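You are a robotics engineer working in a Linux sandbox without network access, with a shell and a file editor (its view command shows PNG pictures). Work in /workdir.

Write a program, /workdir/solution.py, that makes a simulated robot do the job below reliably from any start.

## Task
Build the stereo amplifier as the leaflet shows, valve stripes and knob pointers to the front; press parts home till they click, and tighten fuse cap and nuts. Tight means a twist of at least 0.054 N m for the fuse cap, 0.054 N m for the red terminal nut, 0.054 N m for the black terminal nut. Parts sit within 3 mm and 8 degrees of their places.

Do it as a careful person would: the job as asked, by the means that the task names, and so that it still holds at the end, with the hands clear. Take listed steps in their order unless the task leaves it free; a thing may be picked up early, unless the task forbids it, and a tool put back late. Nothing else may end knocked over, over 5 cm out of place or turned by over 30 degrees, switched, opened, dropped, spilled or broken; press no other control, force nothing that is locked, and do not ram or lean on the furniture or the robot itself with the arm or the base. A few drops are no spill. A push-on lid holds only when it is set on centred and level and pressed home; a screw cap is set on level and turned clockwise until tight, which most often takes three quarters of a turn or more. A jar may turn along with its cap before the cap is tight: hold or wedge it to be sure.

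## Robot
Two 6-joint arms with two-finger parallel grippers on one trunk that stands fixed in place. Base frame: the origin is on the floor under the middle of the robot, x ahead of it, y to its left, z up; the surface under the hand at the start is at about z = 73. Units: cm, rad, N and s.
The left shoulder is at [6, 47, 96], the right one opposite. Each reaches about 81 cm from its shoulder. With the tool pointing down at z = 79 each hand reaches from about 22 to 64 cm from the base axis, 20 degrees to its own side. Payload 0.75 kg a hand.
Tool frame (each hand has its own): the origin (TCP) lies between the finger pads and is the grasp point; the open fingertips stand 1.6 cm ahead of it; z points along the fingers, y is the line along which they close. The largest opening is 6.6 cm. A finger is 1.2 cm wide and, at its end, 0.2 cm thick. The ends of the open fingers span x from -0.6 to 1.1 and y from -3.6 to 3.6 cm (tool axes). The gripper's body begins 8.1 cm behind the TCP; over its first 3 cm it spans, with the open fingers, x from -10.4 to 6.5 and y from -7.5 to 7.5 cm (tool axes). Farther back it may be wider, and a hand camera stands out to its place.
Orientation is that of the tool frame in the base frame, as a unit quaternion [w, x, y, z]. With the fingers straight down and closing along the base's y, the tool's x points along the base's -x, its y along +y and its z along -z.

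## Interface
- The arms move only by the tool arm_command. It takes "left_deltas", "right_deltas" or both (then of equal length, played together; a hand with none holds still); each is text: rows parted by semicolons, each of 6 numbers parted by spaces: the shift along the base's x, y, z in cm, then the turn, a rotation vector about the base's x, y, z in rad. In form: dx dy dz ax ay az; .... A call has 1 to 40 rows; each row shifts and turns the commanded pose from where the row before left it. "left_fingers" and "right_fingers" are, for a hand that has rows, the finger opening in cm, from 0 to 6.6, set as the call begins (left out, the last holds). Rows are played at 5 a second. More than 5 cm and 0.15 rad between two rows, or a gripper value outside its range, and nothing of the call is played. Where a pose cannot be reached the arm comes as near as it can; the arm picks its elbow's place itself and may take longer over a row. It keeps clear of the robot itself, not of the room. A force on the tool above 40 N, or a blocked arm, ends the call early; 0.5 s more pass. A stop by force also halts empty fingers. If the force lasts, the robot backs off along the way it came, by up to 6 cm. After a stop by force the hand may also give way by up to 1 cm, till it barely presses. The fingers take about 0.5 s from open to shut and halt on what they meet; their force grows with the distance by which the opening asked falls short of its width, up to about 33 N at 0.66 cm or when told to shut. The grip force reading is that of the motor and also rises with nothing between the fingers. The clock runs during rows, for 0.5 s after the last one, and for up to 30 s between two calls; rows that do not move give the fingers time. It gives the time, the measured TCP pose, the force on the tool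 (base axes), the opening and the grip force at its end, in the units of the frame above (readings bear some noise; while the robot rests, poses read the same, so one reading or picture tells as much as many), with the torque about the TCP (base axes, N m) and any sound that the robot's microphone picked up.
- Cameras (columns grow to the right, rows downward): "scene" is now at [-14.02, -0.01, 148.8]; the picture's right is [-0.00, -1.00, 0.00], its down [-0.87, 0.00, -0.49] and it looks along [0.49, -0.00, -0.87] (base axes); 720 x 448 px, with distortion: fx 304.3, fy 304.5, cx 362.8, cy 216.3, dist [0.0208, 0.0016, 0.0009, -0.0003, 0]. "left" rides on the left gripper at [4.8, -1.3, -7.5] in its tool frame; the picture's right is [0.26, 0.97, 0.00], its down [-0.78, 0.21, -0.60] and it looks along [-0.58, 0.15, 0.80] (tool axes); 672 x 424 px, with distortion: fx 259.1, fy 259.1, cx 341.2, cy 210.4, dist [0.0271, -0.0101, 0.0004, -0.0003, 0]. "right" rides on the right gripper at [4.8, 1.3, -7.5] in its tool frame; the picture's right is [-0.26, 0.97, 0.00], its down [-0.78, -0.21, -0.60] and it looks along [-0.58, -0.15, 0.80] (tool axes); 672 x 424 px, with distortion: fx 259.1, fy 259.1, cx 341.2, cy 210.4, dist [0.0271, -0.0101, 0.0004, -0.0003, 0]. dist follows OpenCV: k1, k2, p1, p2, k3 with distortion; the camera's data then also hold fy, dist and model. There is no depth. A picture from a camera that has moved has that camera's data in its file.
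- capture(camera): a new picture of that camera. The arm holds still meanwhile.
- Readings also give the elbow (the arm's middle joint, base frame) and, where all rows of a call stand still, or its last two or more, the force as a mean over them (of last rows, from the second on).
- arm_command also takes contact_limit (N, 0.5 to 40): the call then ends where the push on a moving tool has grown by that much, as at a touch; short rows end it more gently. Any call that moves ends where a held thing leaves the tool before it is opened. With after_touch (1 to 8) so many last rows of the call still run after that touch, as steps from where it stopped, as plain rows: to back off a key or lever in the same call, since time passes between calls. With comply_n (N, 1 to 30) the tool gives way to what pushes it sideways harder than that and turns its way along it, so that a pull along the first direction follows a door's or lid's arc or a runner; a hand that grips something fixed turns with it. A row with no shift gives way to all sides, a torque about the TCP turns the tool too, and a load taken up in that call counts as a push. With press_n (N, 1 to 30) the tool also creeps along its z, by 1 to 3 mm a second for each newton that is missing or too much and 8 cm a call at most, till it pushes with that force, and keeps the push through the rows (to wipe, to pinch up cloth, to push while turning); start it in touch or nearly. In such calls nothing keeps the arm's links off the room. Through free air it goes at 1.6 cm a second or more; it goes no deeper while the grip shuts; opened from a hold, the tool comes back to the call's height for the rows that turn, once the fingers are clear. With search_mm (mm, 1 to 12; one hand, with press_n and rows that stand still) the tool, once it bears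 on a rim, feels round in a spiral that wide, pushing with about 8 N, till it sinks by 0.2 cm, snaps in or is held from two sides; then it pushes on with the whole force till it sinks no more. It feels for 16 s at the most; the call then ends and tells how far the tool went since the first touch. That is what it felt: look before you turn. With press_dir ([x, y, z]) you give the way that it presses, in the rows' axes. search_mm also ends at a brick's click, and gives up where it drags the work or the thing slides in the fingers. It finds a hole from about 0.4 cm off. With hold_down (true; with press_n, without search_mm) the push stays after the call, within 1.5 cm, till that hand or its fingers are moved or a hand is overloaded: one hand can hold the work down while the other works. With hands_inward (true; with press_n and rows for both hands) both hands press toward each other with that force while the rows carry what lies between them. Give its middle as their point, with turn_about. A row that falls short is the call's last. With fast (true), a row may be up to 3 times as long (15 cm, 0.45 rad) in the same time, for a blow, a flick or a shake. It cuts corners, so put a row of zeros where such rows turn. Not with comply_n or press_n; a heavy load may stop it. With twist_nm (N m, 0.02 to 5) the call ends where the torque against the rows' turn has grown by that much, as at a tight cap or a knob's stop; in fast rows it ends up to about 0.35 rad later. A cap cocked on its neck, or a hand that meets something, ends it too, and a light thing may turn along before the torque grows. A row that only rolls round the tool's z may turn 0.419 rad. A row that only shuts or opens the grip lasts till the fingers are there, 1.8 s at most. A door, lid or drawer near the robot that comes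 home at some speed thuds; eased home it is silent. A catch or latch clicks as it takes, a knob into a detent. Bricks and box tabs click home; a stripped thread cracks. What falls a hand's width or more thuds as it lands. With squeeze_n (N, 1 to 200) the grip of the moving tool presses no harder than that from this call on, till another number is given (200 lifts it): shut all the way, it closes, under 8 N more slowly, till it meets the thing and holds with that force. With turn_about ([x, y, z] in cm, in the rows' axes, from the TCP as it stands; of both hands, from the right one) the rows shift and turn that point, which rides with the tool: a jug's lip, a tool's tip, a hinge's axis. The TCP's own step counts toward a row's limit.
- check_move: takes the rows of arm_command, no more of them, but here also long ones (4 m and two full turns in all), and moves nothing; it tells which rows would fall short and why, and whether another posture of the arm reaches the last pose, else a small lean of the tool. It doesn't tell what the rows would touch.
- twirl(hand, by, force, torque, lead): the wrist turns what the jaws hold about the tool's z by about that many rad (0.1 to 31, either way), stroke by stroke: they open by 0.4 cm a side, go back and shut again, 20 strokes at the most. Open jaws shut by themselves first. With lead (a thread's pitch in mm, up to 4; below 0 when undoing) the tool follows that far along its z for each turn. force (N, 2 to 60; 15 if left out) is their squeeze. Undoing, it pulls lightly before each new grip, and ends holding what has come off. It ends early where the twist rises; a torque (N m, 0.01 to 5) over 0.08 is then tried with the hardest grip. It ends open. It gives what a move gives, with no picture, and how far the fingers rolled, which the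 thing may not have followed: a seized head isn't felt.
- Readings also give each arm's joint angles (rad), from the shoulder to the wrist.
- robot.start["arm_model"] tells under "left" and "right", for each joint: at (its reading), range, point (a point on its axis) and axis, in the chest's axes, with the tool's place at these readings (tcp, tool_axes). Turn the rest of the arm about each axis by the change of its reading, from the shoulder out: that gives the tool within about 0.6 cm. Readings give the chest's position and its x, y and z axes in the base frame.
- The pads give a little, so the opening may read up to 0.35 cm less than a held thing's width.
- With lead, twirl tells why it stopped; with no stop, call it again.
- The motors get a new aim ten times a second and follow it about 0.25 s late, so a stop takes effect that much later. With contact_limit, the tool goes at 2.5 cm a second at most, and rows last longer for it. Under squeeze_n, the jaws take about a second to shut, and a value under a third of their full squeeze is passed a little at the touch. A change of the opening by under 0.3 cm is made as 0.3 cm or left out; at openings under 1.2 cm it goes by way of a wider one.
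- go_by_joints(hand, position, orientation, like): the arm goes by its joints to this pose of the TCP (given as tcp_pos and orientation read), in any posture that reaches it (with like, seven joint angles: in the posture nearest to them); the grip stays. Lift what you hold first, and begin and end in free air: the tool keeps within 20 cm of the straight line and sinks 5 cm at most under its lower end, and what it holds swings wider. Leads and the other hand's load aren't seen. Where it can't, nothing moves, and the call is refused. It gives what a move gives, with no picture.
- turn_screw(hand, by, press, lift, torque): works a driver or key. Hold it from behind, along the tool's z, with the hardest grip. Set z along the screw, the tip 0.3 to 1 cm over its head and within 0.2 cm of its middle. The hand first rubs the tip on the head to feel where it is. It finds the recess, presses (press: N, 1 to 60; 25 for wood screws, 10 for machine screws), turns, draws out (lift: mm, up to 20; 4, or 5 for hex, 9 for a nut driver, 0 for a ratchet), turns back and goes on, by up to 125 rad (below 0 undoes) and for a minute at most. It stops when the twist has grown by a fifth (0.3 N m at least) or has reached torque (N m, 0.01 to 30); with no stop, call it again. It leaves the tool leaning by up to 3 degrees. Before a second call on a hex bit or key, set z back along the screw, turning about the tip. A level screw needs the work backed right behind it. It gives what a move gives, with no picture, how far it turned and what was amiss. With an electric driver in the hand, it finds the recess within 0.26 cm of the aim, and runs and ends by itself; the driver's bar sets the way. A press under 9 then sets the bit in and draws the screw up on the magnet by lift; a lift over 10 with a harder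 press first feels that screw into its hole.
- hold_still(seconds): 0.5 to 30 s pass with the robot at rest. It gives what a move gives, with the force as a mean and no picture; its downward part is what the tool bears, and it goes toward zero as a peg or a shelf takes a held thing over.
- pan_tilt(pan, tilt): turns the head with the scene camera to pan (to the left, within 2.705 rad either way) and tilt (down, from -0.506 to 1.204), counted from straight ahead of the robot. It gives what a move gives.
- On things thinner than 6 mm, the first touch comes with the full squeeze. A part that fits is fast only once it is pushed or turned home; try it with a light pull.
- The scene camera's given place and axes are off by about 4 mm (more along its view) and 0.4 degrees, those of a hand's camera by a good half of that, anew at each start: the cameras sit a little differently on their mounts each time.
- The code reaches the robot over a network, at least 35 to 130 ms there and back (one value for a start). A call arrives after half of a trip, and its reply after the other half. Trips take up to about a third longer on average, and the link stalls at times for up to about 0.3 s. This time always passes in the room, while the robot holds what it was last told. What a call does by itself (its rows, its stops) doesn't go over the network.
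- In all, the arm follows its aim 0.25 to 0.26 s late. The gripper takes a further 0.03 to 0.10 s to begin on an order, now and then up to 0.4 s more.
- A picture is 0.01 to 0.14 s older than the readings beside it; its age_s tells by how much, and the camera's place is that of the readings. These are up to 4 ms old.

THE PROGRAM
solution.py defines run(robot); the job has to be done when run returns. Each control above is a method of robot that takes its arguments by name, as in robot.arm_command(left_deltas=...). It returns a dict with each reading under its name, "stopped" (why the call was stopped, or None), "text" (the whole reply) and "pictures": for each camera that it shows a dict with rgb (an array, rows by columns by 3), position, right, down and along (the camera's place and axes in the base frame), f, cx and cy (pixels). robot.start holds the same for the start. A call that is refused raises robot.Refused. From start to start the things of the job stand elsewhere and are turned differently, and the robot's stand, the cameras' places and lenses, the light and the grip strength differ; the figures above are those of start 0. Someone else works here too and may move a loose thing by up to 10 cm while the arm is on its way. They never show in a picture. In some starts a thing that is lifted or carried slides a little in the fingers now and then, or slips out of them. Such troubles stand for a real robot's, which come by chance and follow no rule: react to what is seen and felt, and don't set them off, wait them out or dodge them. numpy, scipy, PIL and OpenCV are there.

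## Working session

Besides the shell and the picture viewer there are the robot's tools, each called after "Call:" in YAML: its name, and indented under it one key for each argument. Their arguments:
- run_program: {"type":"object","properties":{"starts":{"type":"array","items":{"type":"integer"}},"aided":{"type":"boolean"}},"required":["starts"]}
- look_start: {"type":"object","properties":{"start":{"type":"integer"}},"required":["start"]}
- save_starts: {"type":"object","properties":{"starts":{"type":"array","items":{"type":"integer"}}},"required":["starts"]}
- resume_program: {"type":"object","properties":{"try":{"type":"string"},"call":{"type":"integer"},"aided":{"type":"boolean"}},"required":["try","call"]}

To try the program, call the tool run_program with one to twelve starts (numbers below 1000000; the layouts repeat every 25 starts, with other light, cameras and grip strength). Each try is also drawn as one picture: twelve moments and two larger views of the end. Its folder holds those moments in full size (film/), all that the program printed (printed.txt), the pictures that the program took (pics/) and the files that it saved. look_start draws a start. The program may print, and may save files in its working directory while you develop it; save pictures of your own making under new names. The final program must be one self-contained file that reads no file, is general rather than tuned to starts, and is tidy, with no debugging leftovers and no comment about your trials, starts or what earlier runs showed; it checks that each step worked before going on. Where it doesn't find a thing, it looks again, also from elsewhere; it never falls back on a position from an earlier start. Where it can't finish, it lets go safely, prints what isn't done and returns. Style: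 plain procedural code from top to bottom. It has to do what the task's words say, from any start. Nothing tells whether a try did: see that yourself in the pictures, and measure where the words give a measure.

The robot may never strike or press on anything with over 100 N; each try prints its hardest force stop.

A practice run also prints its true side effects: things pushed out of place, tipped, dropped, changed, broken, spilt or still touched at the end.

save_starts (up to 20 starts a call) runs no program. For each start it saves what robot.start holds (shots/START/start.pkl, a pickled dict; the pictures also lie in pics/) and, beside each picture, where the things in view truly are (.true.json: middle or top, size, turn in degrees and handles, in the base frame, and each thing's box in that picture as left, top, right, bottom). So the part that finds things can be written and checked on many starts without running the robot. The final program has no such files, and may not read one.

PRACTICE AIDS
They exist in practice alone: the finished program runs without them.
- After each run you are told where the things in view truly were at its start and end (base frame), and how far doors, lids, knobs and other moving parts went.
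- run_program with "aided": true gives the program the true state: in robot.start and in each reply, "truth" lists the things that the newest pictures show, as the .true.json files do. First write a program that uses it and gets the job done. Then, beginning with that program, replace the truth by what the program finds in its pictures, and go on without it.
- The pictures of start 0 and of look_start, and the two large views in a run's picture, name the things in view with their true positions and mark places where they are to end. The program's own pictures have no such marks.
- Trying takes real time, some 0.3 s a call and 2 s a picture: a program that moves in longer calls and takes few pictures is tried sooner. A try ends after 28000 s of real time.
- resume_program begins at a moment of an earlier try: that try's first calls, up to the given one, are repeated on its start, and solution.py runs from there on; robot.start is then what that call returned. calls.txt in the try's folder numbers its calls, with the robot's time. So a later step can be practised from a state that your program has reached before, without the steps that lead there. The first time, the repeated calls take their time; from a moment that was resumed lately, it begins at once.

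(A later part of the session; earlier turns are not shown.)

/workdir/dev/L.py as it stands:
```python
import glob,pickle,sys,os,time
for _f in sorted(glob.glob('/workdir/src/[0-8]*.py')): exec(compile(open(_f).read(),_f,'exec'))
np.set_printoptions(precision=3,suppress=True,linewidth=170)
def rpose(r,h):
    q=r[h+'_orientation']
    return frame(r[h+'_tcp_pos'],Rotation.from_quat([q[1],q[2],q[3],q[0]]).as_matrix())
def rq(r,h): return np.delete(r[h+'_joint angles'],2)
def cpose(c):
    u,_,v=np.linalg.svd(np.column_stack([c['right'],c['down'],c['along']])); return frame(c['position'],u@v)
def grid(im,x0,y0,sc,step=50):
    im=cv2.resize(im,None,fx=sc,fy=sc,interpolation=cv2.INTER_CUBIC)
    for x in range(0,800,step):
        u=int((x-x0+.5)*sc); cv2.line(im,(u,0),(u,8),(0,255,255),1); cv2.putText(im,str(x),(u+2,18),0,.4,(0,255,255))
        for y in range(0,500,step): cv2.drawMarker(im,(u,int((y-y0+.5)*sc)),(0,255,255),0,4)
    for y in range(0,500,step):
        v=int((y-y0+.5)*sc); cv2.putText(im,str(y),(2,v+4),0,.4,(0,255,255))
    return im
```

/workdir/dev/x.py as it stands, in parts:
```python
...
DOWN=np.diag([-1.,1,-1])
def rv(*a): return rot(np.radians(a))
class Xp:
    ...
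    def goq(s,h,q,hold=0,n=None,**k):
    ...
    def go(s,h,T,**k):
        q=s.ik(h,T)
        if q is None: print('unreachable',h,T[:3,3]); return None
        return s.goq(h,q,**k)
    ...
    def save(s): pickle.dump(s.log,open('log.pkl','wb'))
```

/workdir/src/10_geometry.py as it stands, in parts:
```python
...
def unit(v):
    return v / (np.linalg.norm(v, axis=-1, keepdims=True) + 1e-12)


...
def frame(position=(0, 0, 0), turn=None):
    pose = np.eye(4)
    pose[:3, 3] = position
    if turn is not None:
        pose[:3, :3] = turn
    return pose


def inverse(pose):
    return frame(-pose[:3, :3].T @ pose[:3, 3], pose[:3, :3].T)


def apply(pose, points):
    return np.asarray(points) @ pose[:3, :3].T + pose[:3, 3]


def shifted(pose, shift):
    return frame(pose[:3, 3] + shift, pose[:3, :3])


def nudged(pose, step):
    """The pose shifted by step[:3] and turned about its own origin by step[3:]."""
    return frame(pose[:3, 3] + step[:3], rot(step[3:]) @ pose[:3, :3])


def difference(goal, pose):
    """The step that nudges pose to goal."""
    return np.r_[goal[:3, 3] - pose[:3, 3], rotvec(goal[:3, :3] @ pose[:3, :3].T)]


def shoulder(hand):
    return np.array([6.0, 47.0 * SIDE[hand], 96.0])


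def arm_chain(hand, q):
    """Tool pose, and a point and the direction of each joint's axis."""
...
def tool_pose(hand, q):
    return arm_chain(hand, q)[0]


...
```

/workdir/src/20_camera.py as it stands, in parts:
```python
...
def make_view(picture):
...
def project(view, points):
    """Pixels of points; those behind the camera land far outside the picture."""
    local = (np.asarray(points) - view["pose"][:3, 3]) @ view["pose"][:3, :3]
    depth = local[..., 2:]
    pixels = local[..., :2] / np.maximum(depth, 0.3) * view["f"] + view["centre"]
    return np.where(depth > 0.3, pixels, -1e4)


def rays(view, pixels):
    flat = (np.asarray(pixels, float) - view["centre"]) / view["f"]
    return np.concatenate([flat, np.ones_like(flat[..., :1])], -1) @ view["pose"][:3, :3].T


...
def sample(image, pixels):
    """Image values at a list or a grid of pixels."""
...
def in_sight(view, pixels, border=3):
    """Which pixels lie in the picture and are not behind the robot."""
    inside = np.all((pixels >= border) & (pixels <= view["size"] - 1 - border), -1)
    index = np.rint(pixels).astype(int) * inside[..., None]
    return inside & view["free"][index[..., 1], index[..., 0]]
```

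View /tmp/m.png

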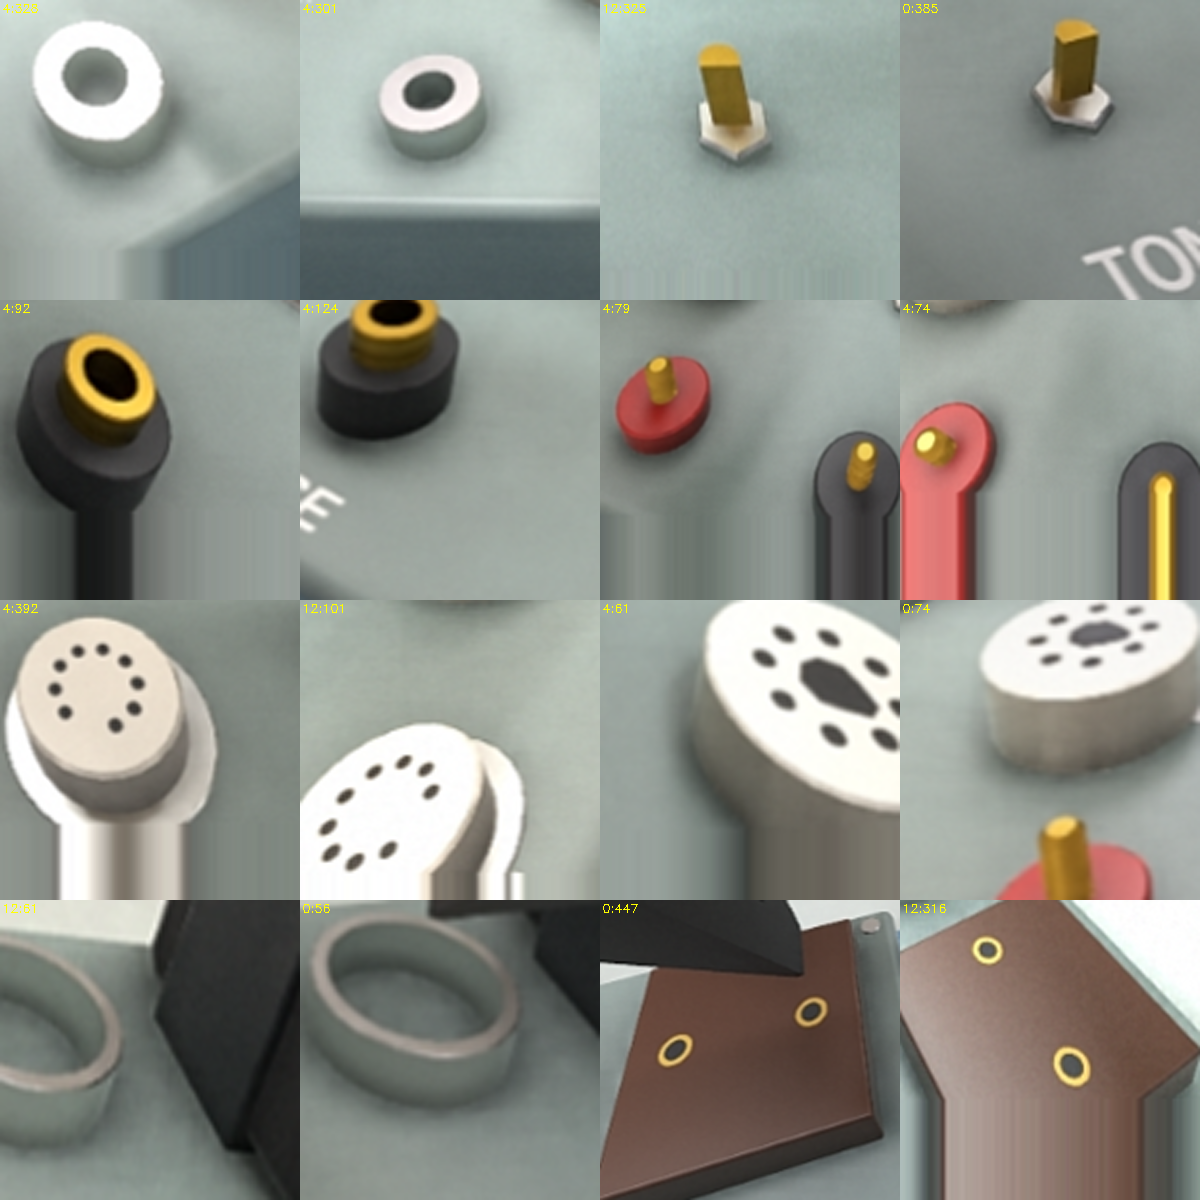

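```bash
cd /workdir && cat > src/30_solids.py <<'E'
# ---------------------------------------------------------------------------
# Models made of boxes, cylinders and balls: ray casting, outlines, distances.
# ---------------------------------------------------------------------------

BOX, CYLINDER, BALL = 0, 1, 2
SHINY = (-1, -1, -1)


def solid(form, centre, half, colour, fillet=0.0, weight=1.0):
    """A model of one solid; weight says how far its edges are to be trusted in pictures."""
    return {"form": np.array([form]), "centre": np.array([centre], float), "turn": np.eye(3)[None],
            "half": np.array([half], float), "colour": np.array([colour], float),
            "fillet": np.array([fillet], float), "weight": np.array([weight], float)}


def box(x, y, low, high, depth, width, colour, **more):
    return solid(BOX, (x, y, (low + high) / 2), (depth / 2, width / 2, (high - low) / 2), colour, **more)


def cylinder(x, y, low, high, radius, colour, **more):
    return solid(CYLINDER, (x, y, (low + high) / 2), (radius, radius, (high - low) / 2), colour, **more)


def ball(height, radius, rise, colour, **more):
    return solid(BALL, (0, 0, height), (radius, radius, rise), colour, **more)


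def joined(models):
    return {key: np.concatenate([m[key] for m in models]) for key in models[0]}


def chosen(table, which):
    return {key: value[which] for key, value in table.items()}


def placed(model, pose):
    return dict(model, centre=apply(pose, model["centre"]), turn=pose[:3, :3] @ model["turn"])


def cast(model, eye, ways):
    """For rays from the eye: the first solid hit (-1 for none), how far it is, and its normal."""
    ways = unit(ways)
    offset = model["centre"] - eye
    near = np.sum(offset ** 2, 1) - np.sum(model["half"] ** 2, 1)
    ray, index = np.nonzero(ways @ offset.T > np.where(near > 0, np.sqrt(np.abs(near)), -np.inf))
    form, half = model["form"][index], model["half"][index]
    start = np.einsum("nij,ni->nj", model["turn"], -offset)[index] / half
    way = np.einsum("nij,ni->nj", model["turn"][index], ways[ray]) / half + 1e-12
    curved = np.column_stack([form != BOX, form != BOX, form == BALL])
    a = np.sum(way * way * curved, 1) + 1e-18
    b = np.sum(start * way * curved, 1)
    square = b * b - a * (np.sum(start * start * curved, 1) - 1)
    root = np.sqrt(np.maximum(square, 0))
    enters = np.column_stack([(-np.sign(way) - start) / way, (-b - root) / a])
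    leave = np.minimum(((np.sign(way) - start) / way).min(1), (root - b) / a)
    enter = enters.max(1)
    hits = np.nonzero((enter < leave) & (enter > 0))[0]
    hits = hits[np.argsort(enter[hits])]
    hits = hits[np.unique(ray[hits], return_index=True)[1]]
    face = enters[hits].argmax(1)[:, None]
    spot = start[hits] + way[hits] * enter[hits, None]
    local = spot / half[hits] * np.where(face == 3, curved[hits], face == np.arange(3))
    first, depth, normal = np.full(len(ways), -1), np.full(len(ways), 1e4), np.zeros_like(ways)
    first[ray[hits]], depth[ray[hits]] = index[hits], enter[hits]
    normal[ray[hits]] = unit(np.einsum("nij,nj->ni", model["turn"][index[hits]], local))
    return first, depth, normal


def shaded(model, first, normal):
    """Expected colours at ray hits; negative where the colour can't be foreseen."""
    colour = np.where(first[:, None] < 0, -1.0, model["colour"][first])
    return colour * (0.55 + 0.45 * normal[:, 2:].clip(0, 1))


def solid_edges(form, half, eye, spacing):
    """Points and tangents along the edges of a solid, in its frame scaled to size 1."""
    def steps(length, least=1):
        count = int(min(max(length / spacing, least), 70))
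        return (np.arange(count)[:, None] + 0.5) / count

    pieces = []
    if form == BOX:
        for k in range(3):
            along, u, v = np.roll(np.eye(3), -k, 0)
            line = (2 * steps(2 * half[k]) - 1) * along * 0.92
            if half[k] > 0.05:
                pieces += [(line + i * u + j * v, along) for i in (-1, 1) for j in (-1, 1)]
    else:
        angle = 2 * np.pi * steps(2 * np.pi * half[0], 8)
        ring = np.cos(angle) * X + np.sin(angle) * Y
        around = np.cos(angle) * Y - np.sin(angle) * X
        far = math.hypot(*eye[:2]) if form == CYLINDER else math.hypot(*eye)
        if form == CYLINDER:
            pieces += [(ring + Z, around), (ring - Z, around)]
            if far > 1.01 and half[2] > 0.05:
                line = (2 * steps(2 * half[2]) - 1) * Z * 0.92
                for sign in (-1, 1):
                    bearing = math.atan2(eye[1], eye[0]) + sign * math.acos(1 / far)
                    pieces.append((line + (math.cos(bearing), math.sin(bearing), 0), Z))
        else:
            facing = pointing(eye).T
            pieces.append((eye / far ** 2 + math.sqrt(abs(1 - far ** -2)) * ring @ facing, around @ facing))
    points = np.vstack([p for p, _ in pieces])
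    tangents = np.vstack([np.broadcast_to(t, p.shape) for p, t in pieces])
    keep = (points[:, 2] > -0.99) | (half[2] > 0.02)
    return points[keep], tangents[keep]


def pointing(way):
    """A turn that takes the z axis to the given direction."""
    way = unit(way)
    across = unit(np.cross(Y if abs(way[1]) < 0.9 else X, way))
    return np.column_stack([across, np.cross(way, across), way])


def outline(view, model, others=None, gap=4.0):
    """The edge points of a model that a view shows, with the colours on both their sides."""
    eye = view["pose"][:3, 3]
    away = np.linalg.norm(model["centre"] - eye, axis=1)
    ahead = (model["centre"] - eye) @ view["pose"][:3, 2] + np.linalg.norm(model["half"], axis=1)
    points, tangents, index = [np.zeros((0, 3))], [np.zeros((0, 3))], [np.zeros(0, int)]
    for i in np.nonzero((model["weight"] > 0) & (ahead > 0.5 * away))[0]:
        centre, turn, half = model["centre"][i], model["turn"][i], model["half"][i]
        p, t = solid_edges(model["form"][i], half, (eye - centre) @ turn / half, gap * away[i] / view["f"][0])
        points.append(centre + (p * half) @ turn.T)
        tangents.append(unit((t * half) @ turn.T))
        index.append(np.full(len(p), i))
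    edges = {"point": np.vstack(points), "tangent": np.vstack(tangents), "solid": np.concatenate(index)}
    edges = chosen(edges, in_sight(view, project(view, edges["point"])))
    pixels = project(view, edges["point"])
    edges["normal"] = unit(project(view, edges["point"] + 0.01 * edges["tangent"]) - pixels)[:, ::-1] * (1, -1)
    scene = model if others is None else joined([model, others])
    probes = np.vstack([pixels + k * edges["normal"] for k in (-0.6, 0.6, -2.2, 2.2)])
    first, depth, normal = cast(scene, eye, rays(view, probes))
    colour = shaded(scene, first, normal).reshape(4, -1, 3)
    first, depth, normal = first.reshape(4, -1), depth.reshape(4, -1), normal.reshape(4, -1, 3)
    own = first[:2] == edges["solid"]
    crease = np.sum(normal[0] * normal[1], 1) < 0.5
    reach = np.linalg.norm(edges["point"] - eye, axis=1)
    plain = np.all(colour[:2, :, 0] >= 0, 0)
    edges["contrast"] = (colour[1] - colour[0]) * plain[:, None]
    crowded = np.linalg.norm(colour[2:] - colour[:2], axis=2).max(0) > 12
    edges["weight"] = model["weight"][edges["solid"]] * np.where(crowded, 0.25, 1.0)
    edges["outer"] = np.any((first[:2] < 0) | (first[:2] >= len(model["form"])), 0)
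    edges["inward"] = np.where(own[1], 1.0, -1.0)
    fillet = model["fillet"][edges["solid"]]
    inward = unit(np.cross(edges["tangent"], edges["point"] - eye))
    inward *= np.sign(np.sum(inward * (model["centre"][edges["solid"]] - edges["point"]), 1))[:, None]
    local = np.abs(np.einsum("nij,ni->nj", model["turn"][edges["solid"]], inward))
    cut = np.where(model["form"][edges["solid"]] == BOX, local.sum(1), np.hypot(*local.T[:2]) + local[:, 2]) - 1
    edges["point"] = edges["point"] + inward * (fillet * cut)[:, None]
    shown = ((own[0] != own[1]) | (own[0] & crease & (fillet == 0))) & (depth[:2].min(0) > 0.975 * reach - 0.1)
    return chosen(edges, shown & (~plain | (np.linalg.norm(edges["contrast"], axis=1) > 15)))


def edge_strength(view, edges, offsets):
    """How strongly the picture changes as expected, at offsets across each edge point."""
    normal = edges["normal"][:, None]
    line = project(view, edges["point"])[:, None] + offsets[:, None] * normal
    along = normal[..., ::-1] * (1, -1)
    change = sum(sample(view["image"], line + k * along + 0.7 * normal)
                 - sample(view["image"], line + k * along - 0.7 * normal) for k in (-1, 0, 1)) / 3
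    expected = unit(edges["contrast"])[:, None]
    size = np.linalg.norm(change, axis=2)
    agreeing = np.sum(change * expected, 2).clip(0) ** 2 / (size + 1e-6)
    strength = np.where(np.any(expected != 0, 2), agreeing, size)
    return strength * in_sight(view, line, 2)


def find_edges(view, edges, span):
    """Adds to each edge point the pixel where the picture has that edge; drops the faint ones."""
    offsets = np.linspace(-span, span, 2 * int(min(2 * span, 16)) + 1)
    strength = edge_strength(view, edges, offsets)
    inner = strength[:, 1:-1]
    peaks = inner * (inner >= strength[:, :-2]) * (inner > strength[:, 2:])
    peaks *= (strength[:, :-2] > 0) & (strength[:, 2:] > 0)
    best = np.argmax(peaks * (1 - 0.6 * (offsets[1:-1] / span) ** 2), 1)
    rows = np.arange(len(best))
    before, peak, after = strength[rows, best], peaks[rows, best], strength[rows, best + 2]
    fine = (0.5 * (after - before) / np.maximum(2 * peak - before - after, 1e-6)).clip(-0.5, 0.5)
    shift = offsets[best + 1] + fine * (offsets[1] - offsets[0])
    found = dict(edges, pixel=project(view, edges["point"]) + shift[:, None] * edges["normal"],
                 weight=edges["weight"] * peak ** 2 / (peak ** 2 + 15 ** 2))
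    return chosen(found, peak > 5)


def edge_errors(view, edges):
    """Misses across the found edges in pixels, and how moving each point would close them."""
    turn, eye = view["pose"][:3, :3], view["pose"][:3, 3]
    local = (edges["point"] - eye) @ turn
    across = edges["normal"] * view["f"] / local[:, 2:]
    slope = np.column_stack([across, -np.sum(across * local[:, :2], 1) / local[:, 2]]) @ turn.T
    return np.sum((edges["pixel"] - project(view, edges["point"])) * edges["normal"], 1), slope


def trust(miss, scale):
    return 1 / (1 + (miss / scale) ** 2) ** 2
E
cat > dev/ch.py <<'E'
from L import *
PANEL=(150,165,155);WHITE=(245,240,230);DARK=(50,50,52);BLACK=(62,62,66);RED=(200,65,65);BRASS=(225,185,70);BROWN=(115,75,65);MAT=(105,145,180);TABLE=(195,198,192);WOOD=(235,185,135)
P0=dict(x0=-10.2,x1=10.2,w=35,top=78,oy=11,orad=1.8,oh=1.1,nx=-3,ny=5.5,nr=1.15,nh=1.3,fr=1.55,fh=.15,ux=-6.7,ur=1.0,uh=1.2,br=.6,bh=1.8,hr=.37,
 kx=-6.6,ky=10,kr=.3,kh=1.6,py=15.5,bx=-7,rx=-2.3,pr=.95,ph=.45,sr=.22,sh=1.4,lx=-4.6,ly=-15.5,lr=1.1,lh=.8,lhr=.55,cx=7,cy=7.4,cr=1.85,chh=1.1,ci=1.55,
 tx=7,ty=13.7,td=5.6,tw=5.6,th=.8,tp=1.3,tr=.3,mx=7,md=5.5,mw=7.5,mh=5,ox=-2.8,nmx=-5.4,ml=1.0,mw2=.4,ohr=.9,ohs=.15,
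 m0=-19,m1=14,my0=-44.5,my1=42.5,rkx=6.7,rkd=4,rkh=75.3,l0=21,l1=42,r0=-43.5,r1=-21.5,rkd2=3.4,rkh2=75.3,scx=9.4,scy=16.7,scr=.3)
def chassis(P):
    globals().update({'_'+k:v for k,v in P.items()})
    m=[box((_x0+_x1)/2,0,74-_top,0,_x1-_x0,_w,PANEL,fillet=.25,weight=.3),cylinder(_ux,0,0,_uh,_ur,BLACK),cylinder(_ux,0,_uh,_bh,_br,BRASS),cylinder(_ux,0,_bh,_bh+.01,_hr,(15,12,8)),
       cylinder(_lx,_ly,0,_lh,_lr,(225,222,220),weight=.5),cylinder(_lx,_ly,_lh,_lh+.01,_lhr,(100,110,100)),box(_mx,0,0,_mh,_md,_mw,BLACK,fillet=.6,weight=.03)]
    for y in (-_oy,0,_oy):
        m+=[cylinder(0,y,0,_oh,_orad,WHITE),box(_ox,y,0,.01,_ml,_mw2,WHITE)]
        m+=[cylinder(_ohr*np.cos(a),y+_ohr*np.sin(a),_oh,_oh+.01,_ohs,DARK,weight=.5) for a in (np.arange(8)+.5)*np.pi/4]
    for s in (-1,1):
        m+=[cylinder(_nx,s*_ny,_fh,_nh,_nr,WHITE),cylinder(_nx,s*_ny,0,_fh,_fr,WHITE,weight=.5),box(_nmx,s*_ny,0,.01,_ml,_mw2,WHITE),cylinder(_kx,s*_ky,.2,_kh,_kr,BRASS,weight=.3),cylinder(_kx,s*_ky,0,.2,.6,WHITE,weight=0),
            cylinder(_cx,s*_cy,0,_chh,_cr,(190,188,185),weight=.3),cylinder(_cx,s*_cy,_chh,_chh+.01,_ci,(110,120,110),weight=.3),box(_tx,s*_ty,0,_th,_td,_tw,BROWN)]
        for t in (-1,1): m+=[cylinder(_tx,s*_ty+t*_tp,_th,_th+.01,_tr,BRASS,weight=.5),cylinder(t*_scx,s*_scy,0,.05,_scr,WHITE,weight=.1)]
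    for x,c in((_bx,BLACK),(_rx,RED)): m+=[cylinder(x,_py,0,_ph,_pr,c),cylinder(x,_py,_ph,_sh,_sr,BRASS,weight=.5)]
    m+=[box((_m0+_m1)/2,(_my0+_my1)/2,73.99-_top,74-_top,_m1-_m0,_my1-_my0,MAT),box(_rkx,(_l0+_l1)/2,74-_top,_rkh-_top,_rkd,_l1-_l0,WOOD),box(_rkx,(_r0+_r1)/2,74-_top,_rkh2-_top,_rkd2,_r1-_r0,WOOD),
        box((_m0+_m1)/2,(_my0+_my1)/2,73-_top,73.99-_top,_m1-_m0,_my1-_my0,(170,150,120),weight=0),box(15,-1,70-_top,73-_top,80,122,TABLE,weight=0)]
    return joined(m)
def fingers(v,h):
    m=np.ones((424,672),'uint8')
    for poly in ([(0,160),(155,135),(262,130),(262,175),(140,424),(0,424)],[(408,172),(430,172),(520,235),(672,280),(672,424),(440,424)]):
        p=np.array(poly)
        if h=='right': p[:,0]=672-p[:,0]
        cv2.fillPoly(m,[p],0)
    v['free']=cv2.erode(m,np.ones((15,15),'uint8'))>0
def locate(v,model,spans,pivot,sig=(1.5,.08)):
    p0=v['pose'].copy()
    for span in spans:
        e0=outline(v,model,gap=6 if span>3 else 4);e=find_edges(v,e0,span)
        for it in range(4):
            miss,g=edge_errors(v,e);J=-np.c_[g,np.cross(e['point']-v['pose'][:3,3],g)]
            w=e['weight']*trust(miss,span*(.7,.5,.3,.25)[it]+.3)
            Pr=np.diag(np.repeat(sig,3)**-2.)
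            H=J.T@(J*w[:,None])
            v['pose']=nudged(v['pose'],np.linalg.solve(H+Pr*span,J.T@(w*miss)-span*Pr@difference(v['pose'],p0)))
    miss,_=edge_errors(v,e)
    return (e['weight']*trust(miss,1.)).sum()/(e0['weight'].sum()+20),e,H
def feat(c):
    c=np.log(c.clip(0)+12); return np.stack([c.mean(-1)*.6,(c[...,0]-c[...,2])*2,(c[...,1]*2-c[...,0]-c[...,2])*2],-1)
def coarse(v,model,pivot):
    px=np.mgrid[6:672:9,6:424:9].reshape(2,-1).T.astype(float);px=px[in_sight(v,px)]
    eye=v['pose'][:3,3];w=unit(rays(v,px));f,d,n=cast(model,eye,w);c=shaded(model,f,n);k=(c[:,0]>=0)&(f<len(model['form'])-1)
    pts=(eye+w*d[:,None])[k];F=feat(c[k]);I=feat(cv2.GaussianBlur(v['image'],(0,0),2)).astype('float32')
    best=np.zeros(3)
    for step,nn in ((.04,3),(.015,2)):
        S=[]
        G=best+np.mgrid[-nn:nn+1,-nn:nn+1,-nn:nn+1].reshape(3,-1).T*step
        for g in G:
            u=project(v,(pts-pivot)@rot(g)+pivot);ok=in_sight(v,u)
            if ok.sum()<50: S.append(-1);continue
            a=sample(I,u[ok]);a=a-a.mean(0);b=F[ok]-F[ok].mean(0)
            S.append((a*b).sum()/np.sqrt((a*a).sum()*(b*b).sum()+1e-9))
        best=G[np.argmax(S)]
    v['pose']=frame(pivot,rot(best))@frame(-pivot)@v['pose']
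def draw(v,es,sc=2):
    im=cv2.resize(v['image'].astype('uint8')[:,:,::-1],None,fx=sc,fy=sc,interpolation=cv2.INTER_CUBIC)
    for e in es:
        for p in project(v,e['point']): cv2.circle(im,tuple(((p+.5)*sc*16-8).astype(int)),16,(255,0,255),-1,cv2.LINE_AA,4)
    return im
C={0:(39,10),3:(39,10),4:(49,0),2:(49,0),12:(54,0),1:(54,0)}
if __name__=='__main__':
    V=[]
    for run,s in ((5,0),(5,4),(5,12),(4,1),(4,2),(4,3)):
        L=pickle.load(open(f'/workdir/runs/00{run}_start{s}/log.pkl','rb'))
        model=placed(chassis(P0),frame([*C[s],78]))
        t=time.time();sc=[]
        for i,e in enumerate(L):
            if e[0]=='cap' and e[1]!='scene' and (e[5]=='ch' if run==5 else e[4][e[1]+'_opening']>6.4 and i%4<2):
                v=make_view(e[2]);fingers(v,e[1]);v.update(stated=v['pose'].copy(),s=s,i=i,h=e[1],r=e[4]);pv=rpose(e[4],e[1])[:3,3]
                coarse(v,model,pv)
                v['score'],_,_=locate(v,model,(12,8,5,3),pv);sc.append(v['score']);v['image']=v['image'].round().astype('uint8');V.append(v)
        print(s,len(sc),time.time()-t,np.percentile(sc,[0,10,50,90]),flush=True)
    pickle.dump(V,open('/tmp/V.pkl','wb'))
    ims=[]
    for v in V[5::60][:4]:
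        ims.append(draw(v,[outline(v,placed(chassis(P0),frame([*C[v['s']],78])))],1))
    cv2.imwrite('/tmp/m.png',np.vstack([np.hstack(ims[:2]),np.hstack(ims[2:])]))
E
cd dev; OMP_NUM_THREADS=1 python3 ch.py
```

```text
0 72 25.969550132751465 [0.081 0.164 0.242 0.321]
4 64 23.523649215698242 [0.088 0.159 0.226 0.321]
12 60 21.67233371734619 [0.084 0.135 0.205 0.302]
1 24 6.9463770389556885 [0.164 0.254 0.285 0.366]
2 24 8.24733018875122 [0.091 0.221 0.28  0.333]
3 24 7.334928274154663 [0.081 0.163 0.256 0.339]
```

View /tmp/m.png

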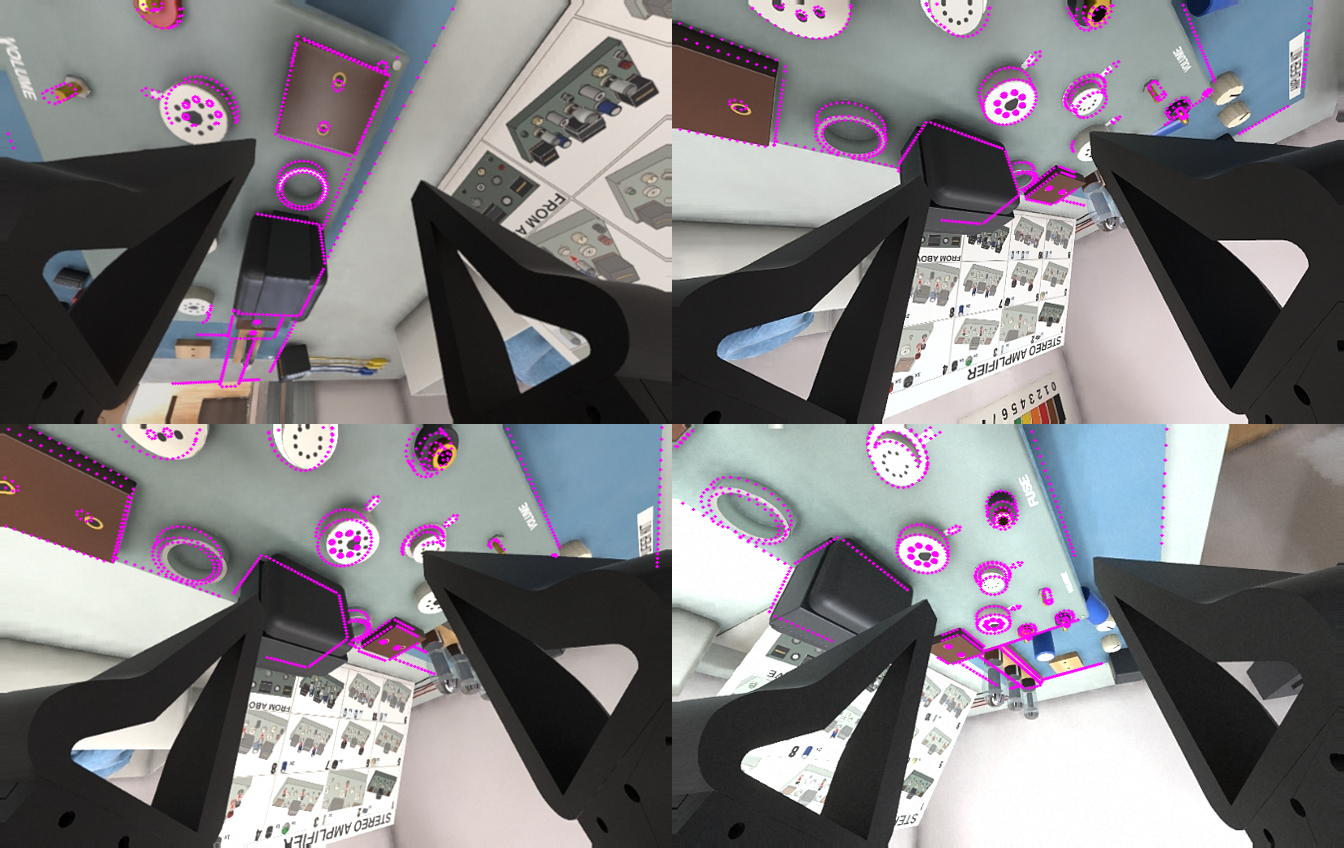

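```bash
cd /workdir/dev && cat > ba.py <<'E'
from ch import *
V=pickle.load(open('/tmp/V.pkl','rb'))
P=pickle.load(open('/tmp/P.pkl','rb')) if os.path.exists('/tmp/P.pkl') else dict(P0)
P={**P0,**P,**eval(sys.argv[2] if len(sys.argv)>2 else '{}')}
K=[k for k in P if k!='oy']
for span in eval(sys.argv[1]):
    m0=chassis(P);dC=[];dH=[]
    for k in K:
        m=chassis({**P,k:P[k]+1e-3});dC.append((m['centre']-m0['centre'])*1e3);dH.append((m['half']-m0['half'])*1e3)
    dC=np.array(dC);dH=np.array(dH)
    A=np.eye(len(K))*10;b=np.zeros(len(K));sc=[]
    for v0 in V[::2] if span>2.5 else V:
        v=dict(v0,image=v0['image'].astype('float32'))
        model=placed(m0,frame([*C[v['s']],78]))
        s,e,_=locate(v,model,(span,) if span!=2.5 else (12,8,5,3,2.5),None);v0['pose']=v['pose'];v0['score']=s;v0['H']=_;sc.append(s)
        miss,g=edge_errors(v,e);J=-np.c_[g,np.cross(e['point']-v['pose'][:3,3],g)]
        i=e['solid'];u=(e['point']-model['centre'][i])/model['half'][i]
        Jp=np.einsum('knj,nj->nk',dC[:,i]+dH[:,i]*u,g)
        w=e['weight']*trust(miss,span*.6)
        H=J.T@(J*w[:,None])+np.eye(6);B=J.T@(Jp*w[:,None])
        A+=Jp.T@(Jp*w[:,None])-B.T@np.linalg.solve(H,B);b+=Jp.T@(w*miss)-B.T@np.linalg.solve(H,J.T@(w*miss))
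    d=np.linalg.solve(A,b)
    for k,x in zip(K,d): P[k]+=x*1.4
    print(span,np.percentile(sc,[0,10,50,90]),K[abs(d).argmax()],abs(d).max(),flush=True)
print(', '.join(f'{k}={x:.2f}' for k,x in P.items()))
pickle.dump(P,open('/tmp/P.pkl','wb'));pickle.dump(V,open('/tmp/V.pkl','wb'))
ims=[draw(v,[outline(v,placed(chassis(P),frame([*C[v['s']],78])))],2)[:560] for v in (V[72],V[104])]
cv2.imwrite('/tmp/m.png',np.vstack(ims))
E
export OMP_NUM_THREADS=1; time python3 ba.py "(12,12,10,8,8,6,6,5,4,4,3,3,2.5,2,2)"
```

```text
12 [0.051 0.113 0.189 0.288] my1 1.2466542436889227
12 [0.079 0.163 0.369 0.451] my1 0.961519134040244
10 [0.103 0.281 0.539 0.608] l1 0.3766015940478379
8 [0.132 0.376 0.618 0.683] uh 0.06256213537297223
8 [0.142 0.532 0.628 0.697] uh 0.053499118257002834
6 [0.146 0.568 0.645 0.705] uh 0.03330998087626288
6 [0.146 0.578 0.651 0.719] my1 0.02062053342293573
5 [0.161 0.587 0.658 0.715] mw 0.028968618205786147
4 [0.167 0.585 0.659 0.723] mw 0.030216146635487714
4 [0.161 0.59  0.661 0.722] md 0.017069335612852937
3 [0.184 0.597 0.675 0.734] mw 0.010896032578339368
3 [0.201 0.6   0.676 0.735] sh 0.0044309598111125755
2.5 [0.085 0.594 0.677 0.74 ] r0 0.009582831089169564
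2 [0.084 0.595 0.677 0.738] sh 0.008339175013641245
2 [0.085 0.597 0.677 0.739] sh 0.007272618991690698
x0=-9.60, x1=11.25, w=35.55, top=79.45, oy=11.00, orad=1.77, oh=1.52, nx=-2.72, ny=5.55, nr=1.23, nh=0.96, fr=1.59, fh=0.05, ux=-6.70, ur=0.99, uh=1.10, br=0.59, bh=1.84, hr=0.36, kx=-6.20, ky=10.26, kr=0.24, kh=1.64, py=15.72, bx=-6.70, rx=-1.88, pr=0.93, ph=0.74, sr=0.23, sh=1.84, lx=-4.40, ly=-15.71, lr=1.04, lh=0.80, lhr=0.52, cx=7.33, cy=7.34, cr=1.87, chh=1.22, ci=1.58, tx=7.34, ty=13.93, td=5.40, tw=5.40, th=1.20, tp=1.57, tr=0.38, mx=7.24, md=6.28, mw=6.98, mh=6.39, ox=-2.25, nmx=-4.77, ml=0.97, mw2=0.45, ohr=0.92, ohs=0.14, m0=-19.44, m1=14.83, my0=-45.87, my1=45.86, rkx=7.65, rkd=5.25, rkh=75.63, l0=22.00, l1=43.93, r0=-44.48, r1=-21.47, rkd2=4.20, rkh2=75.21, scx=8.90, scy=17.08, scr=0.26
real	2m0.328s
user	1m59.151s
sys	0m0.869s
```

View /tmp/m.png

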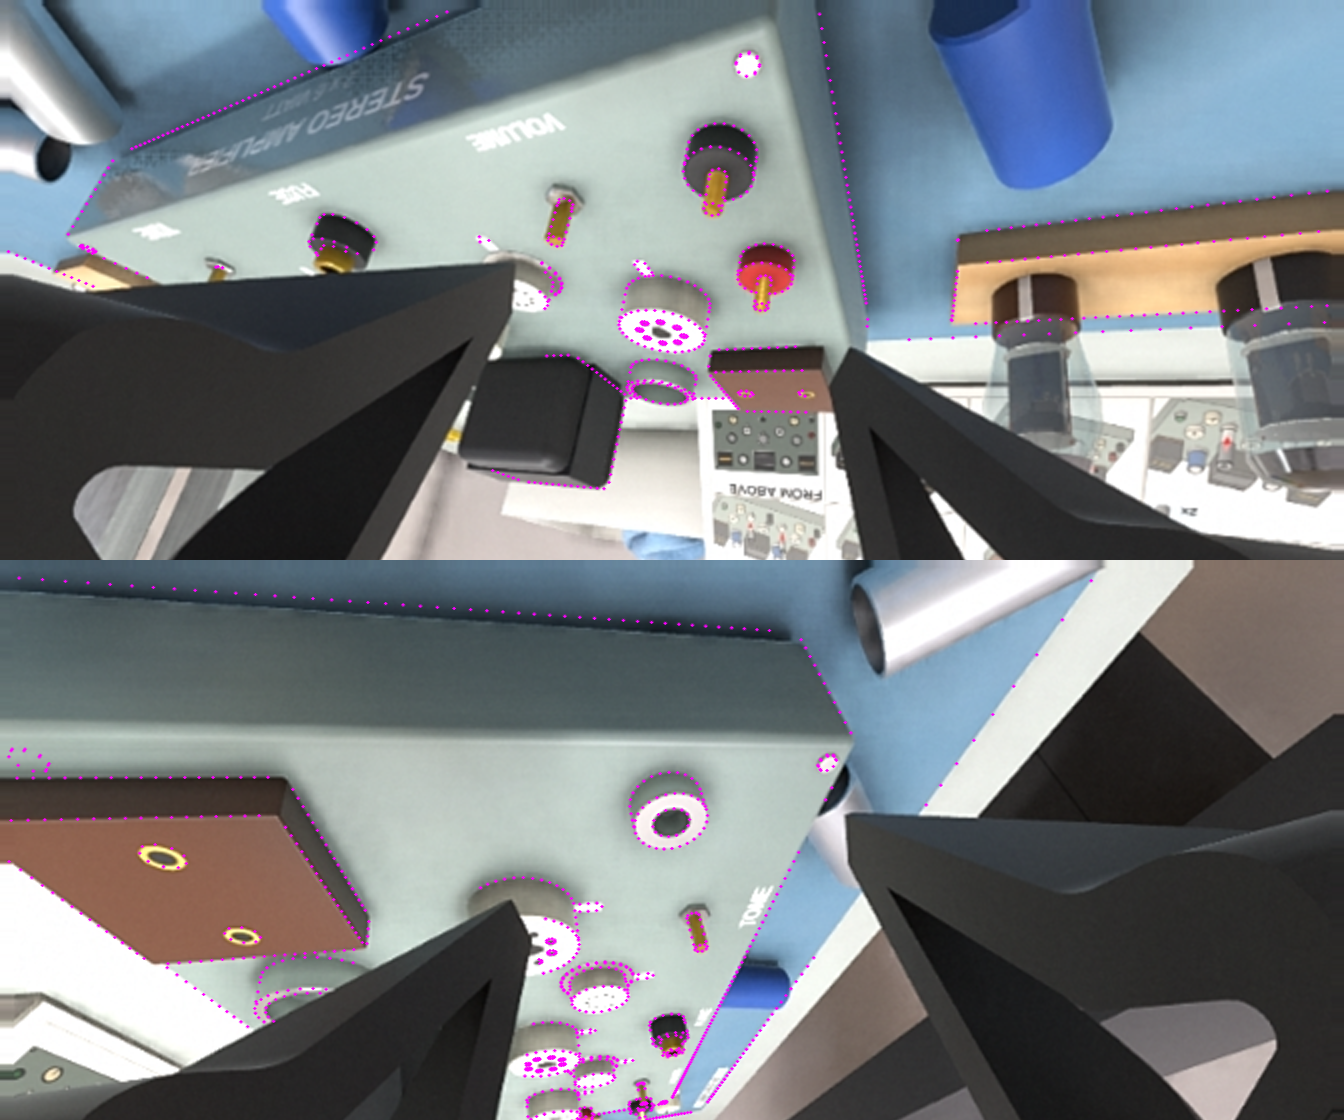

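```bash
cd /workdir/dev && export OMP_NUM_THREADS=1 && python3 - <<'E'
from ch import *
V=pickle.load(open('/tmp/V.pkl','rb'));P=pickle.load(open('/tmp/P.pkl','rb'));k=10.5/11
for n in P: P[n]=74+(P[n]-74)*k if n in('top','rkh','rkh2') else P[n]*k
for v in V:
    c=np.r_[C[v['s']],78];v['pose'][:3,3]=c+(v['pose'][:3,3]-c)*k
pickle.dump(P,open('/tmp/P.pkl','wb'));pickle.dump(V,open('/tmp/V.pkl','wb'))
E
python3 ba.py "(2,2)" | tail -1
cat > arm.py <<'E'
from ch import *
from scipy.optimize import least_squares
V=pickle.load(open('/tmp/V.pkl','rb'))
D=[]
for v in V:
    if v['score']<.5: continue
    h=v['h'];T=rpose(v['r'],h);D.append(dict(s=v['s'],h=h,cam=shifted(v['pose'],[-.6,0,1.2]),stated=v['stated'],T=T,q=rq(v['r'],h),H=v['H'],i=v['i']))
pickle.dump(D,open('/tmp/D.pkl','wb'))
for s in C:
  for h in SIDE:
    d=[x for x in D if x['s']==s and x['h']==h]
    E=np.array([difference(x['cam']@inverse(x['stated'])@x['T'],x['T']) for x in d])*np.repeat([1,57.3],3)
    print(s,h,len(d),E.mean(0).round(2),E.std(0).round(2))
E
python3 arm.py
```

```text
x0=-9.17, x1=10.74, w=33.94, top=79.20, oy=10.50, orad=1.69, oh=1.46, nx=-2.60, ny=5.30, nr=1.18, nh=0.92, fr=1.52, fh=0.05, ux=-6.40, ur=0.94, uh=1.05, br=0.57, bh=1.76, hr=0.35, kx=-5.92, ky=9.80, kr=0.22, kh=1.56, py=15.00, bx=-6.39, rx=-1.79, pr=0.89, ph=0.71, sr=0.23, sh=1.73, lx=-4.20, ly=-15.00, lr=0.99, lh=0.76, lhr=0.50, cx=6.99, cy=7.01, cr=1.79, chh=1.16, ci=1.51, tx=7.00, ty=13.30, td=5.15, tw=5.15, th=1.15, tp=1.50, tr=0.36, mx=6.91, md=6.02, mw=6.67, mh=6.11, ox=-2.15, nmx=-4.55, ml=0.92, mw2=0.43, ohr=0.88, ohs=0.13, m0=-18.56, m1=14.15, my0=-43.79, my1=43.77, rkx=7.31, rkd=5.01, rkh=75.55, l0=21.00, l1=41.94, r0=-42.46, r1=-20.50, rkd2=4.01, rkh2=75.16, scx=8.49, scy=16.31, scr=0.25
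0 left 40 [-0.37 -0.37  0.03 -0.   -2.47 -4.12] [0.32 0.32 0.09 0.76 0.74 0.43]
0 right 28 [-0.26  0.47  0.1   1.45  0.07  0.02] [0.09 0.09 0.14 0.11 0.28 0.26]
3 left 12 [-0.32 -0.1  -0.02 -0.84  0.2   3.  ] [0.18 0.2  0.06 0.44 0.41 0.21]
3 right 9 [-0.02 -0.3   0.11  0.92  0.85  2.2 ] [0.18 0.11 0.06 0.41 0.73 0.31]
4 left 30 [-0.35 -0.7   0.02 -0.6  -2.2   0.39] [0.24 0.26 0.2  0.83 0.39 0.82]
4 right 32 [ 0.27 -0.47 -0.05 -0.21  2.04 -1.91] [0.1  0.17 0.2  0.36 0.25 0.32]
2 left 10 [ 0.15  0.15 -0.18 -0.56  1.39  0.03] [0.17 0.32 0.05 0.2  0.16 0.25]
2 right 12 [-0.06  0.03 -0.19 -0.76 -0.62  1.58] [0.06 0.06 0.04 0.09 0.17 0.16]
12 left 24 [-0.52 -1.71  0.07  2.46 -7.15 -4.63] [0.36 0.52 0.58 0.99 0.4  1.33]
12 right 30 [-0.12  0.08 -0.03 -1.12 -0.69  1.49] [0.07 0.08 0.07 0.13 0.22 0.14]
1 left 10 [-0.47 -0.44 -0.05  1.1  -3.12 -0.25] [0.38 0.4  0.41 0.62 0.24 1.01]
1 right 12 [-0.01 -0.3   0.24 -3.5   0.14  5.28] [0.27 0.12 0.22 1.01 0.78 0.94]
```

```bash
cd /workdir/dev && export OMP_NUM_THREADS=1 && cat > arm2.py <<'E'
from ch import *
from scipy.optimize import least_squares
D=pickle.load(open('/tmp/D.pkl','rb'))
def jac(h,q):
    T,P,A=arm_chain(h,q);return T,np.c_[np.cross(A,T[:3,3]-P),A].T
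def grav(h,q):
    T,P,A=arm_chain(h,q)
    M=[(1,(P[1]+P[2])/2,.8),(2,(P[2]+P[3])/2,.85),(3,P[3]+T[:3,2]*8,.8)]
    return np.array([sum(m*.0981*A[j]@np.cross(c-P[j],-Z) for k,c,m in M if k>=min(j,3)) for j in range(6)])
MOUNT={}
for h in SIDE:
    Ms=[inverse(x['T'])@x['stated'] for x in D if x['h']==h];MOUNT[h]=nudged(Ms[0],np.median([difference(m,Ms[0]) for m in Ms],0));print(MOUNT[h][:3].round(4).tolist())
for run,s in ((5,0),(5,4),(5,12)):
  L=pickle.load(open(f'/workdir/runs/00{run}_start{s}/log.pkl','rb'))
  for h in SIDE:
    d=[x for x in D if x['s']==s and x['h']==h]
    for x in d:
        q=x['q'].copy()
        for _ in range(2):
            T,J=jac(h,q);q+=np.linalg.solve(J,difference(x['stated']@inverse(MOUNT[h]),T))
        x['q']=q;x['g']=grav(h,q)
        G=[e for e in L[:x['i']] if e[0]=='go' and e[1]==h];x['dir']=np.tanh((G[-1][2]-G[-2][2])/.01)
    def res(p,use,raw=False):
        p=p*use;o=[]
        for x in d:
            T=nudged(np.eye(4),np.r_[p[12:15],0,0,0])@frame(shoulder(h),rot(p[15:18]))@frame(-shoulder(h))@tool_pose(h,x['q']+p[:6]+p[18:24]*x['g']+p[24:30]*x['dir']+p[30:36]*np.tanh(x['g']/.05))
            M=nudged(MOUNT[h],p[6:12])
            o.append(difference(x['cam']@inverse(M),T)*np.repeat([10,57.3*4],3))
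        o=np.array(o)
        return o/np.repeat([1,4],3) if raw else np.r_[o.ravel(),.3*p/np.r_[[.06]*6,[.25]*3,[.005]*3,[1]*3,[.03]*3,[.01]*18]]
    for name,u in (('off+mount',[1,1,0,0,0,0,0]),('+shift',[1,1,1,0,0,0,0]),('+grav',[1,1,1,0,1,0,0]),('all',[1]*7)):
        use=np.repeat(u,[6,6,3,3,6,6,6]);o=least_squares(res,np.zeros(36),args=(use,),loss='soft_l1',max_nfev=15)
        print(s,h,name,res(o.x,use,True).std(0).round(2))
        if name=='all': p=o.x;print('   off',(p[:6]*1e3).round(),'mount',p[6:9].round(2),(p[9:12]*1e3).round(),'base',p[12:15].round(2),(p[15:18]*1e3).round(),'\n   grav',(p[18:24]*1e3).round(1),'dir',(p[24:30]*1e3).round(1),'play',(p[30:]*1e3).round(1))
E
python3 arm2.py
```

```text
[[0.2562, -0.776, -0.5764, 4.777], [0.9666, 0.2056, 0.1528, -1.2862], [-0.0001, -0.5963, 0.8027, -7.5831]]
[[-0.2563, -0.7757, -0.5767, 4.7805], [0.9666, -0.2057, -0.1528, 1.3516], [-0.0001, -0.5966, 0.8025, -7.5468]]
0 left off+mount [0.42 1.12 0.6  0.11 0.1  0.09]
0 left +shift [0.44 0.68 0.28 0.07 0.07 0.06]
0 left +grav [0.17 0.17 0.19 0.03 0.05 0.03]
0 left all [0.16 0.16 0.12 0.03 0.04 0.02]
   off [  5.  -1.  -3. -23. -28. -60.] mount [0.37 0.06 0.  ] [-0. -2.  0.] base [-0.67 -0.12 -0.1 ] [-1.  1. -1.] 
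   grav [-0.   0.2 -0.6  1.7  1.5 -0. ] dir [-0.   0.1 -0.   0.1  0.   0.1] play [ 0.  -0.  -0.1  0.2 -0.1  0. ]
0 right off+mount [0.39 0.73 0.49 0.07 0.09 0.07]
0 right +shift [0.2  0.21 0.36 0.04 0.06 0.03]
0 right +grav [0.18 0.22 0.34 0.05 0.06 0.03]
0 right all [0.18 0.23 0.17 0.05 0.06 0.03]
   off [ -2.   8.  -6.  14. -16. -11.] mount [-0.06  0.17  0.14] [-0.  0.  3.] base [-0.36 -0.06 -0.09] [ 9. -1. -1.] 
   grav [-0.  -0.1  0.3  3.4 -2.   0. ] dir [-0.2  0.   0.1 -0.3  0.5 -0.3] play [-0.   0.3 -0.3  0.4  0.2  0. ]
4 left off+mount [0.47 0.97 0.7  0.13 0.11 0.08]
4 left +shift [0.13 0.21 0.31 0.05 0.05 0.03]
4 left +grav [0.13 0.2  0.3  0.05 0.05 0.03]
4 left all [0.23 0.53 0.14 0.06 0.05 0.03]
   off [  9.  -7.  10. -26. -45.  28.] mount [ 0.09 -0.04  0.01] [-4.  2. -1.] base [-0.43 -0.06 -0.07] [ 2. -3. -4.] 
   grav [ 0.   0.5 -0.4  1.8 -2.8 -0. ] dir [ 0.   0.2 -0.1  0.9 -0.2  1. ] play [-0.  -0.1  0.3  0.5  0.2  0. ]
4 right off+mount [0.34 0.67 0.56 0.08 0.08 0.08]
4 right +shift [0.28 0.17 0.5  0.09 0.05 0.05]
4 right +grav [0.32 0.56 0.48 0.08 0.07 0.06]
4 right all [0.28 0.37 0.17 0.05 0.08 0.05]
   off [-6. 13. -7. 20. 25. 12.] mount [-0.09 -0.07 -0.11] [-2.  2. 10.] base [0.14 0.   0.08] [-1. -8. -5.] 
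   grav [-0.  -0.5  0.4 -2.4  8.8 -0. ] dir [-0.1 -0.2 -0.4 -0.2 -0.8 -1.4] play [ 0.   2.2 -1.2  0.7 -1.1  0. ]
12 left off+mount [1.56 1.43 0.57 0.33 0.18 0.21]
12 left +shift [1.56 1.36 0.56 0.31 0.17 0.2 ]
12 left +grav [1.66 1.38 0.6  0.36 0.18 0.18]
12 left all [1.16 1.4  0.43 0.21 0.2  0.18]
   off [  27.   -6.    6. -108.  -77.   40.] mount [-0.02 -0.03  0.08] [-3. -6. 46.] base [-0.08 -0.01 -0.05] [  5.  -6. -24.] 
   grav [  0.   -0.3   5.4  17.5 -22.   -0. ] dir [ 0.2  0.9 -0.4  0.9  1.2  5.3] play [-0.  -2.3  2.6 -5.9  3.5  0. ]
12 right off+mount [0.17 0.13 0.19 0.03 0.05 0.03]
12 right +shift [0.13 0.11 0.16 0.03 0.05 0.03]
12 right +grav [0.13 0.11 0.15 0.03 0.05 0.03]
12 right all [0.12 0.11 0.12 0.03 0.05 0.03]
   off [  5.  -1.  -1. -17.   4. -17.] mount [ 0.06  0.03 -0.06] [ 0.  3. -0.] base [ 0.04  0.05 -0.13] [1. 0. 1.] 
   grav [ 0.   0.1 -0.4  1.4  1.2  0. ] dir [-0.1 -0.1 -0.  -0.2 -0.  -0. ] play [ 0.  -0.  -0.  -0.   0.3  0. ]
```

```bash
cd /workdir
cat > solution.py <<'E'
import sys; sys.path.insert(0,'/workdir/dev')
from x import *
def run(robot):
    x=Xp(robot)
    try: main(x,robot)
    finally: x.save()
def main(x,robot):
    home={h:frame([28,42*sg,106],DOWN) for h,sg in SIDE.items()}
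    for h in SIDE: x.go(h,home[h])
    h='left';sg=1
    x.go(h,frame([42,15*sg,92],rv(0,0,-30*sg)@rv(0,-20,0)@DOWN))
    q0=x.aim[h].copy()
    for j in (0,4,3):
        for a in list(range(0,24,2))+list(range(24,-2,-2)):
            x.goq(h,q0+a*1e-3*np.eye(6)[j])
    for j in (1,2):
        for a in list(range(0,60,5))+list(range(60,-5,-5)):
            x.goq(h,q0+a*1e-3*np.eye(6)[j])
    for k in range(4):
        for a in (50,0,-50,0): x.goq(h,q0+a*1e-3*np.array([1,-1,1,1,1,1]),n=(1,4)[k//2])
E
```

```text
(no output)
```

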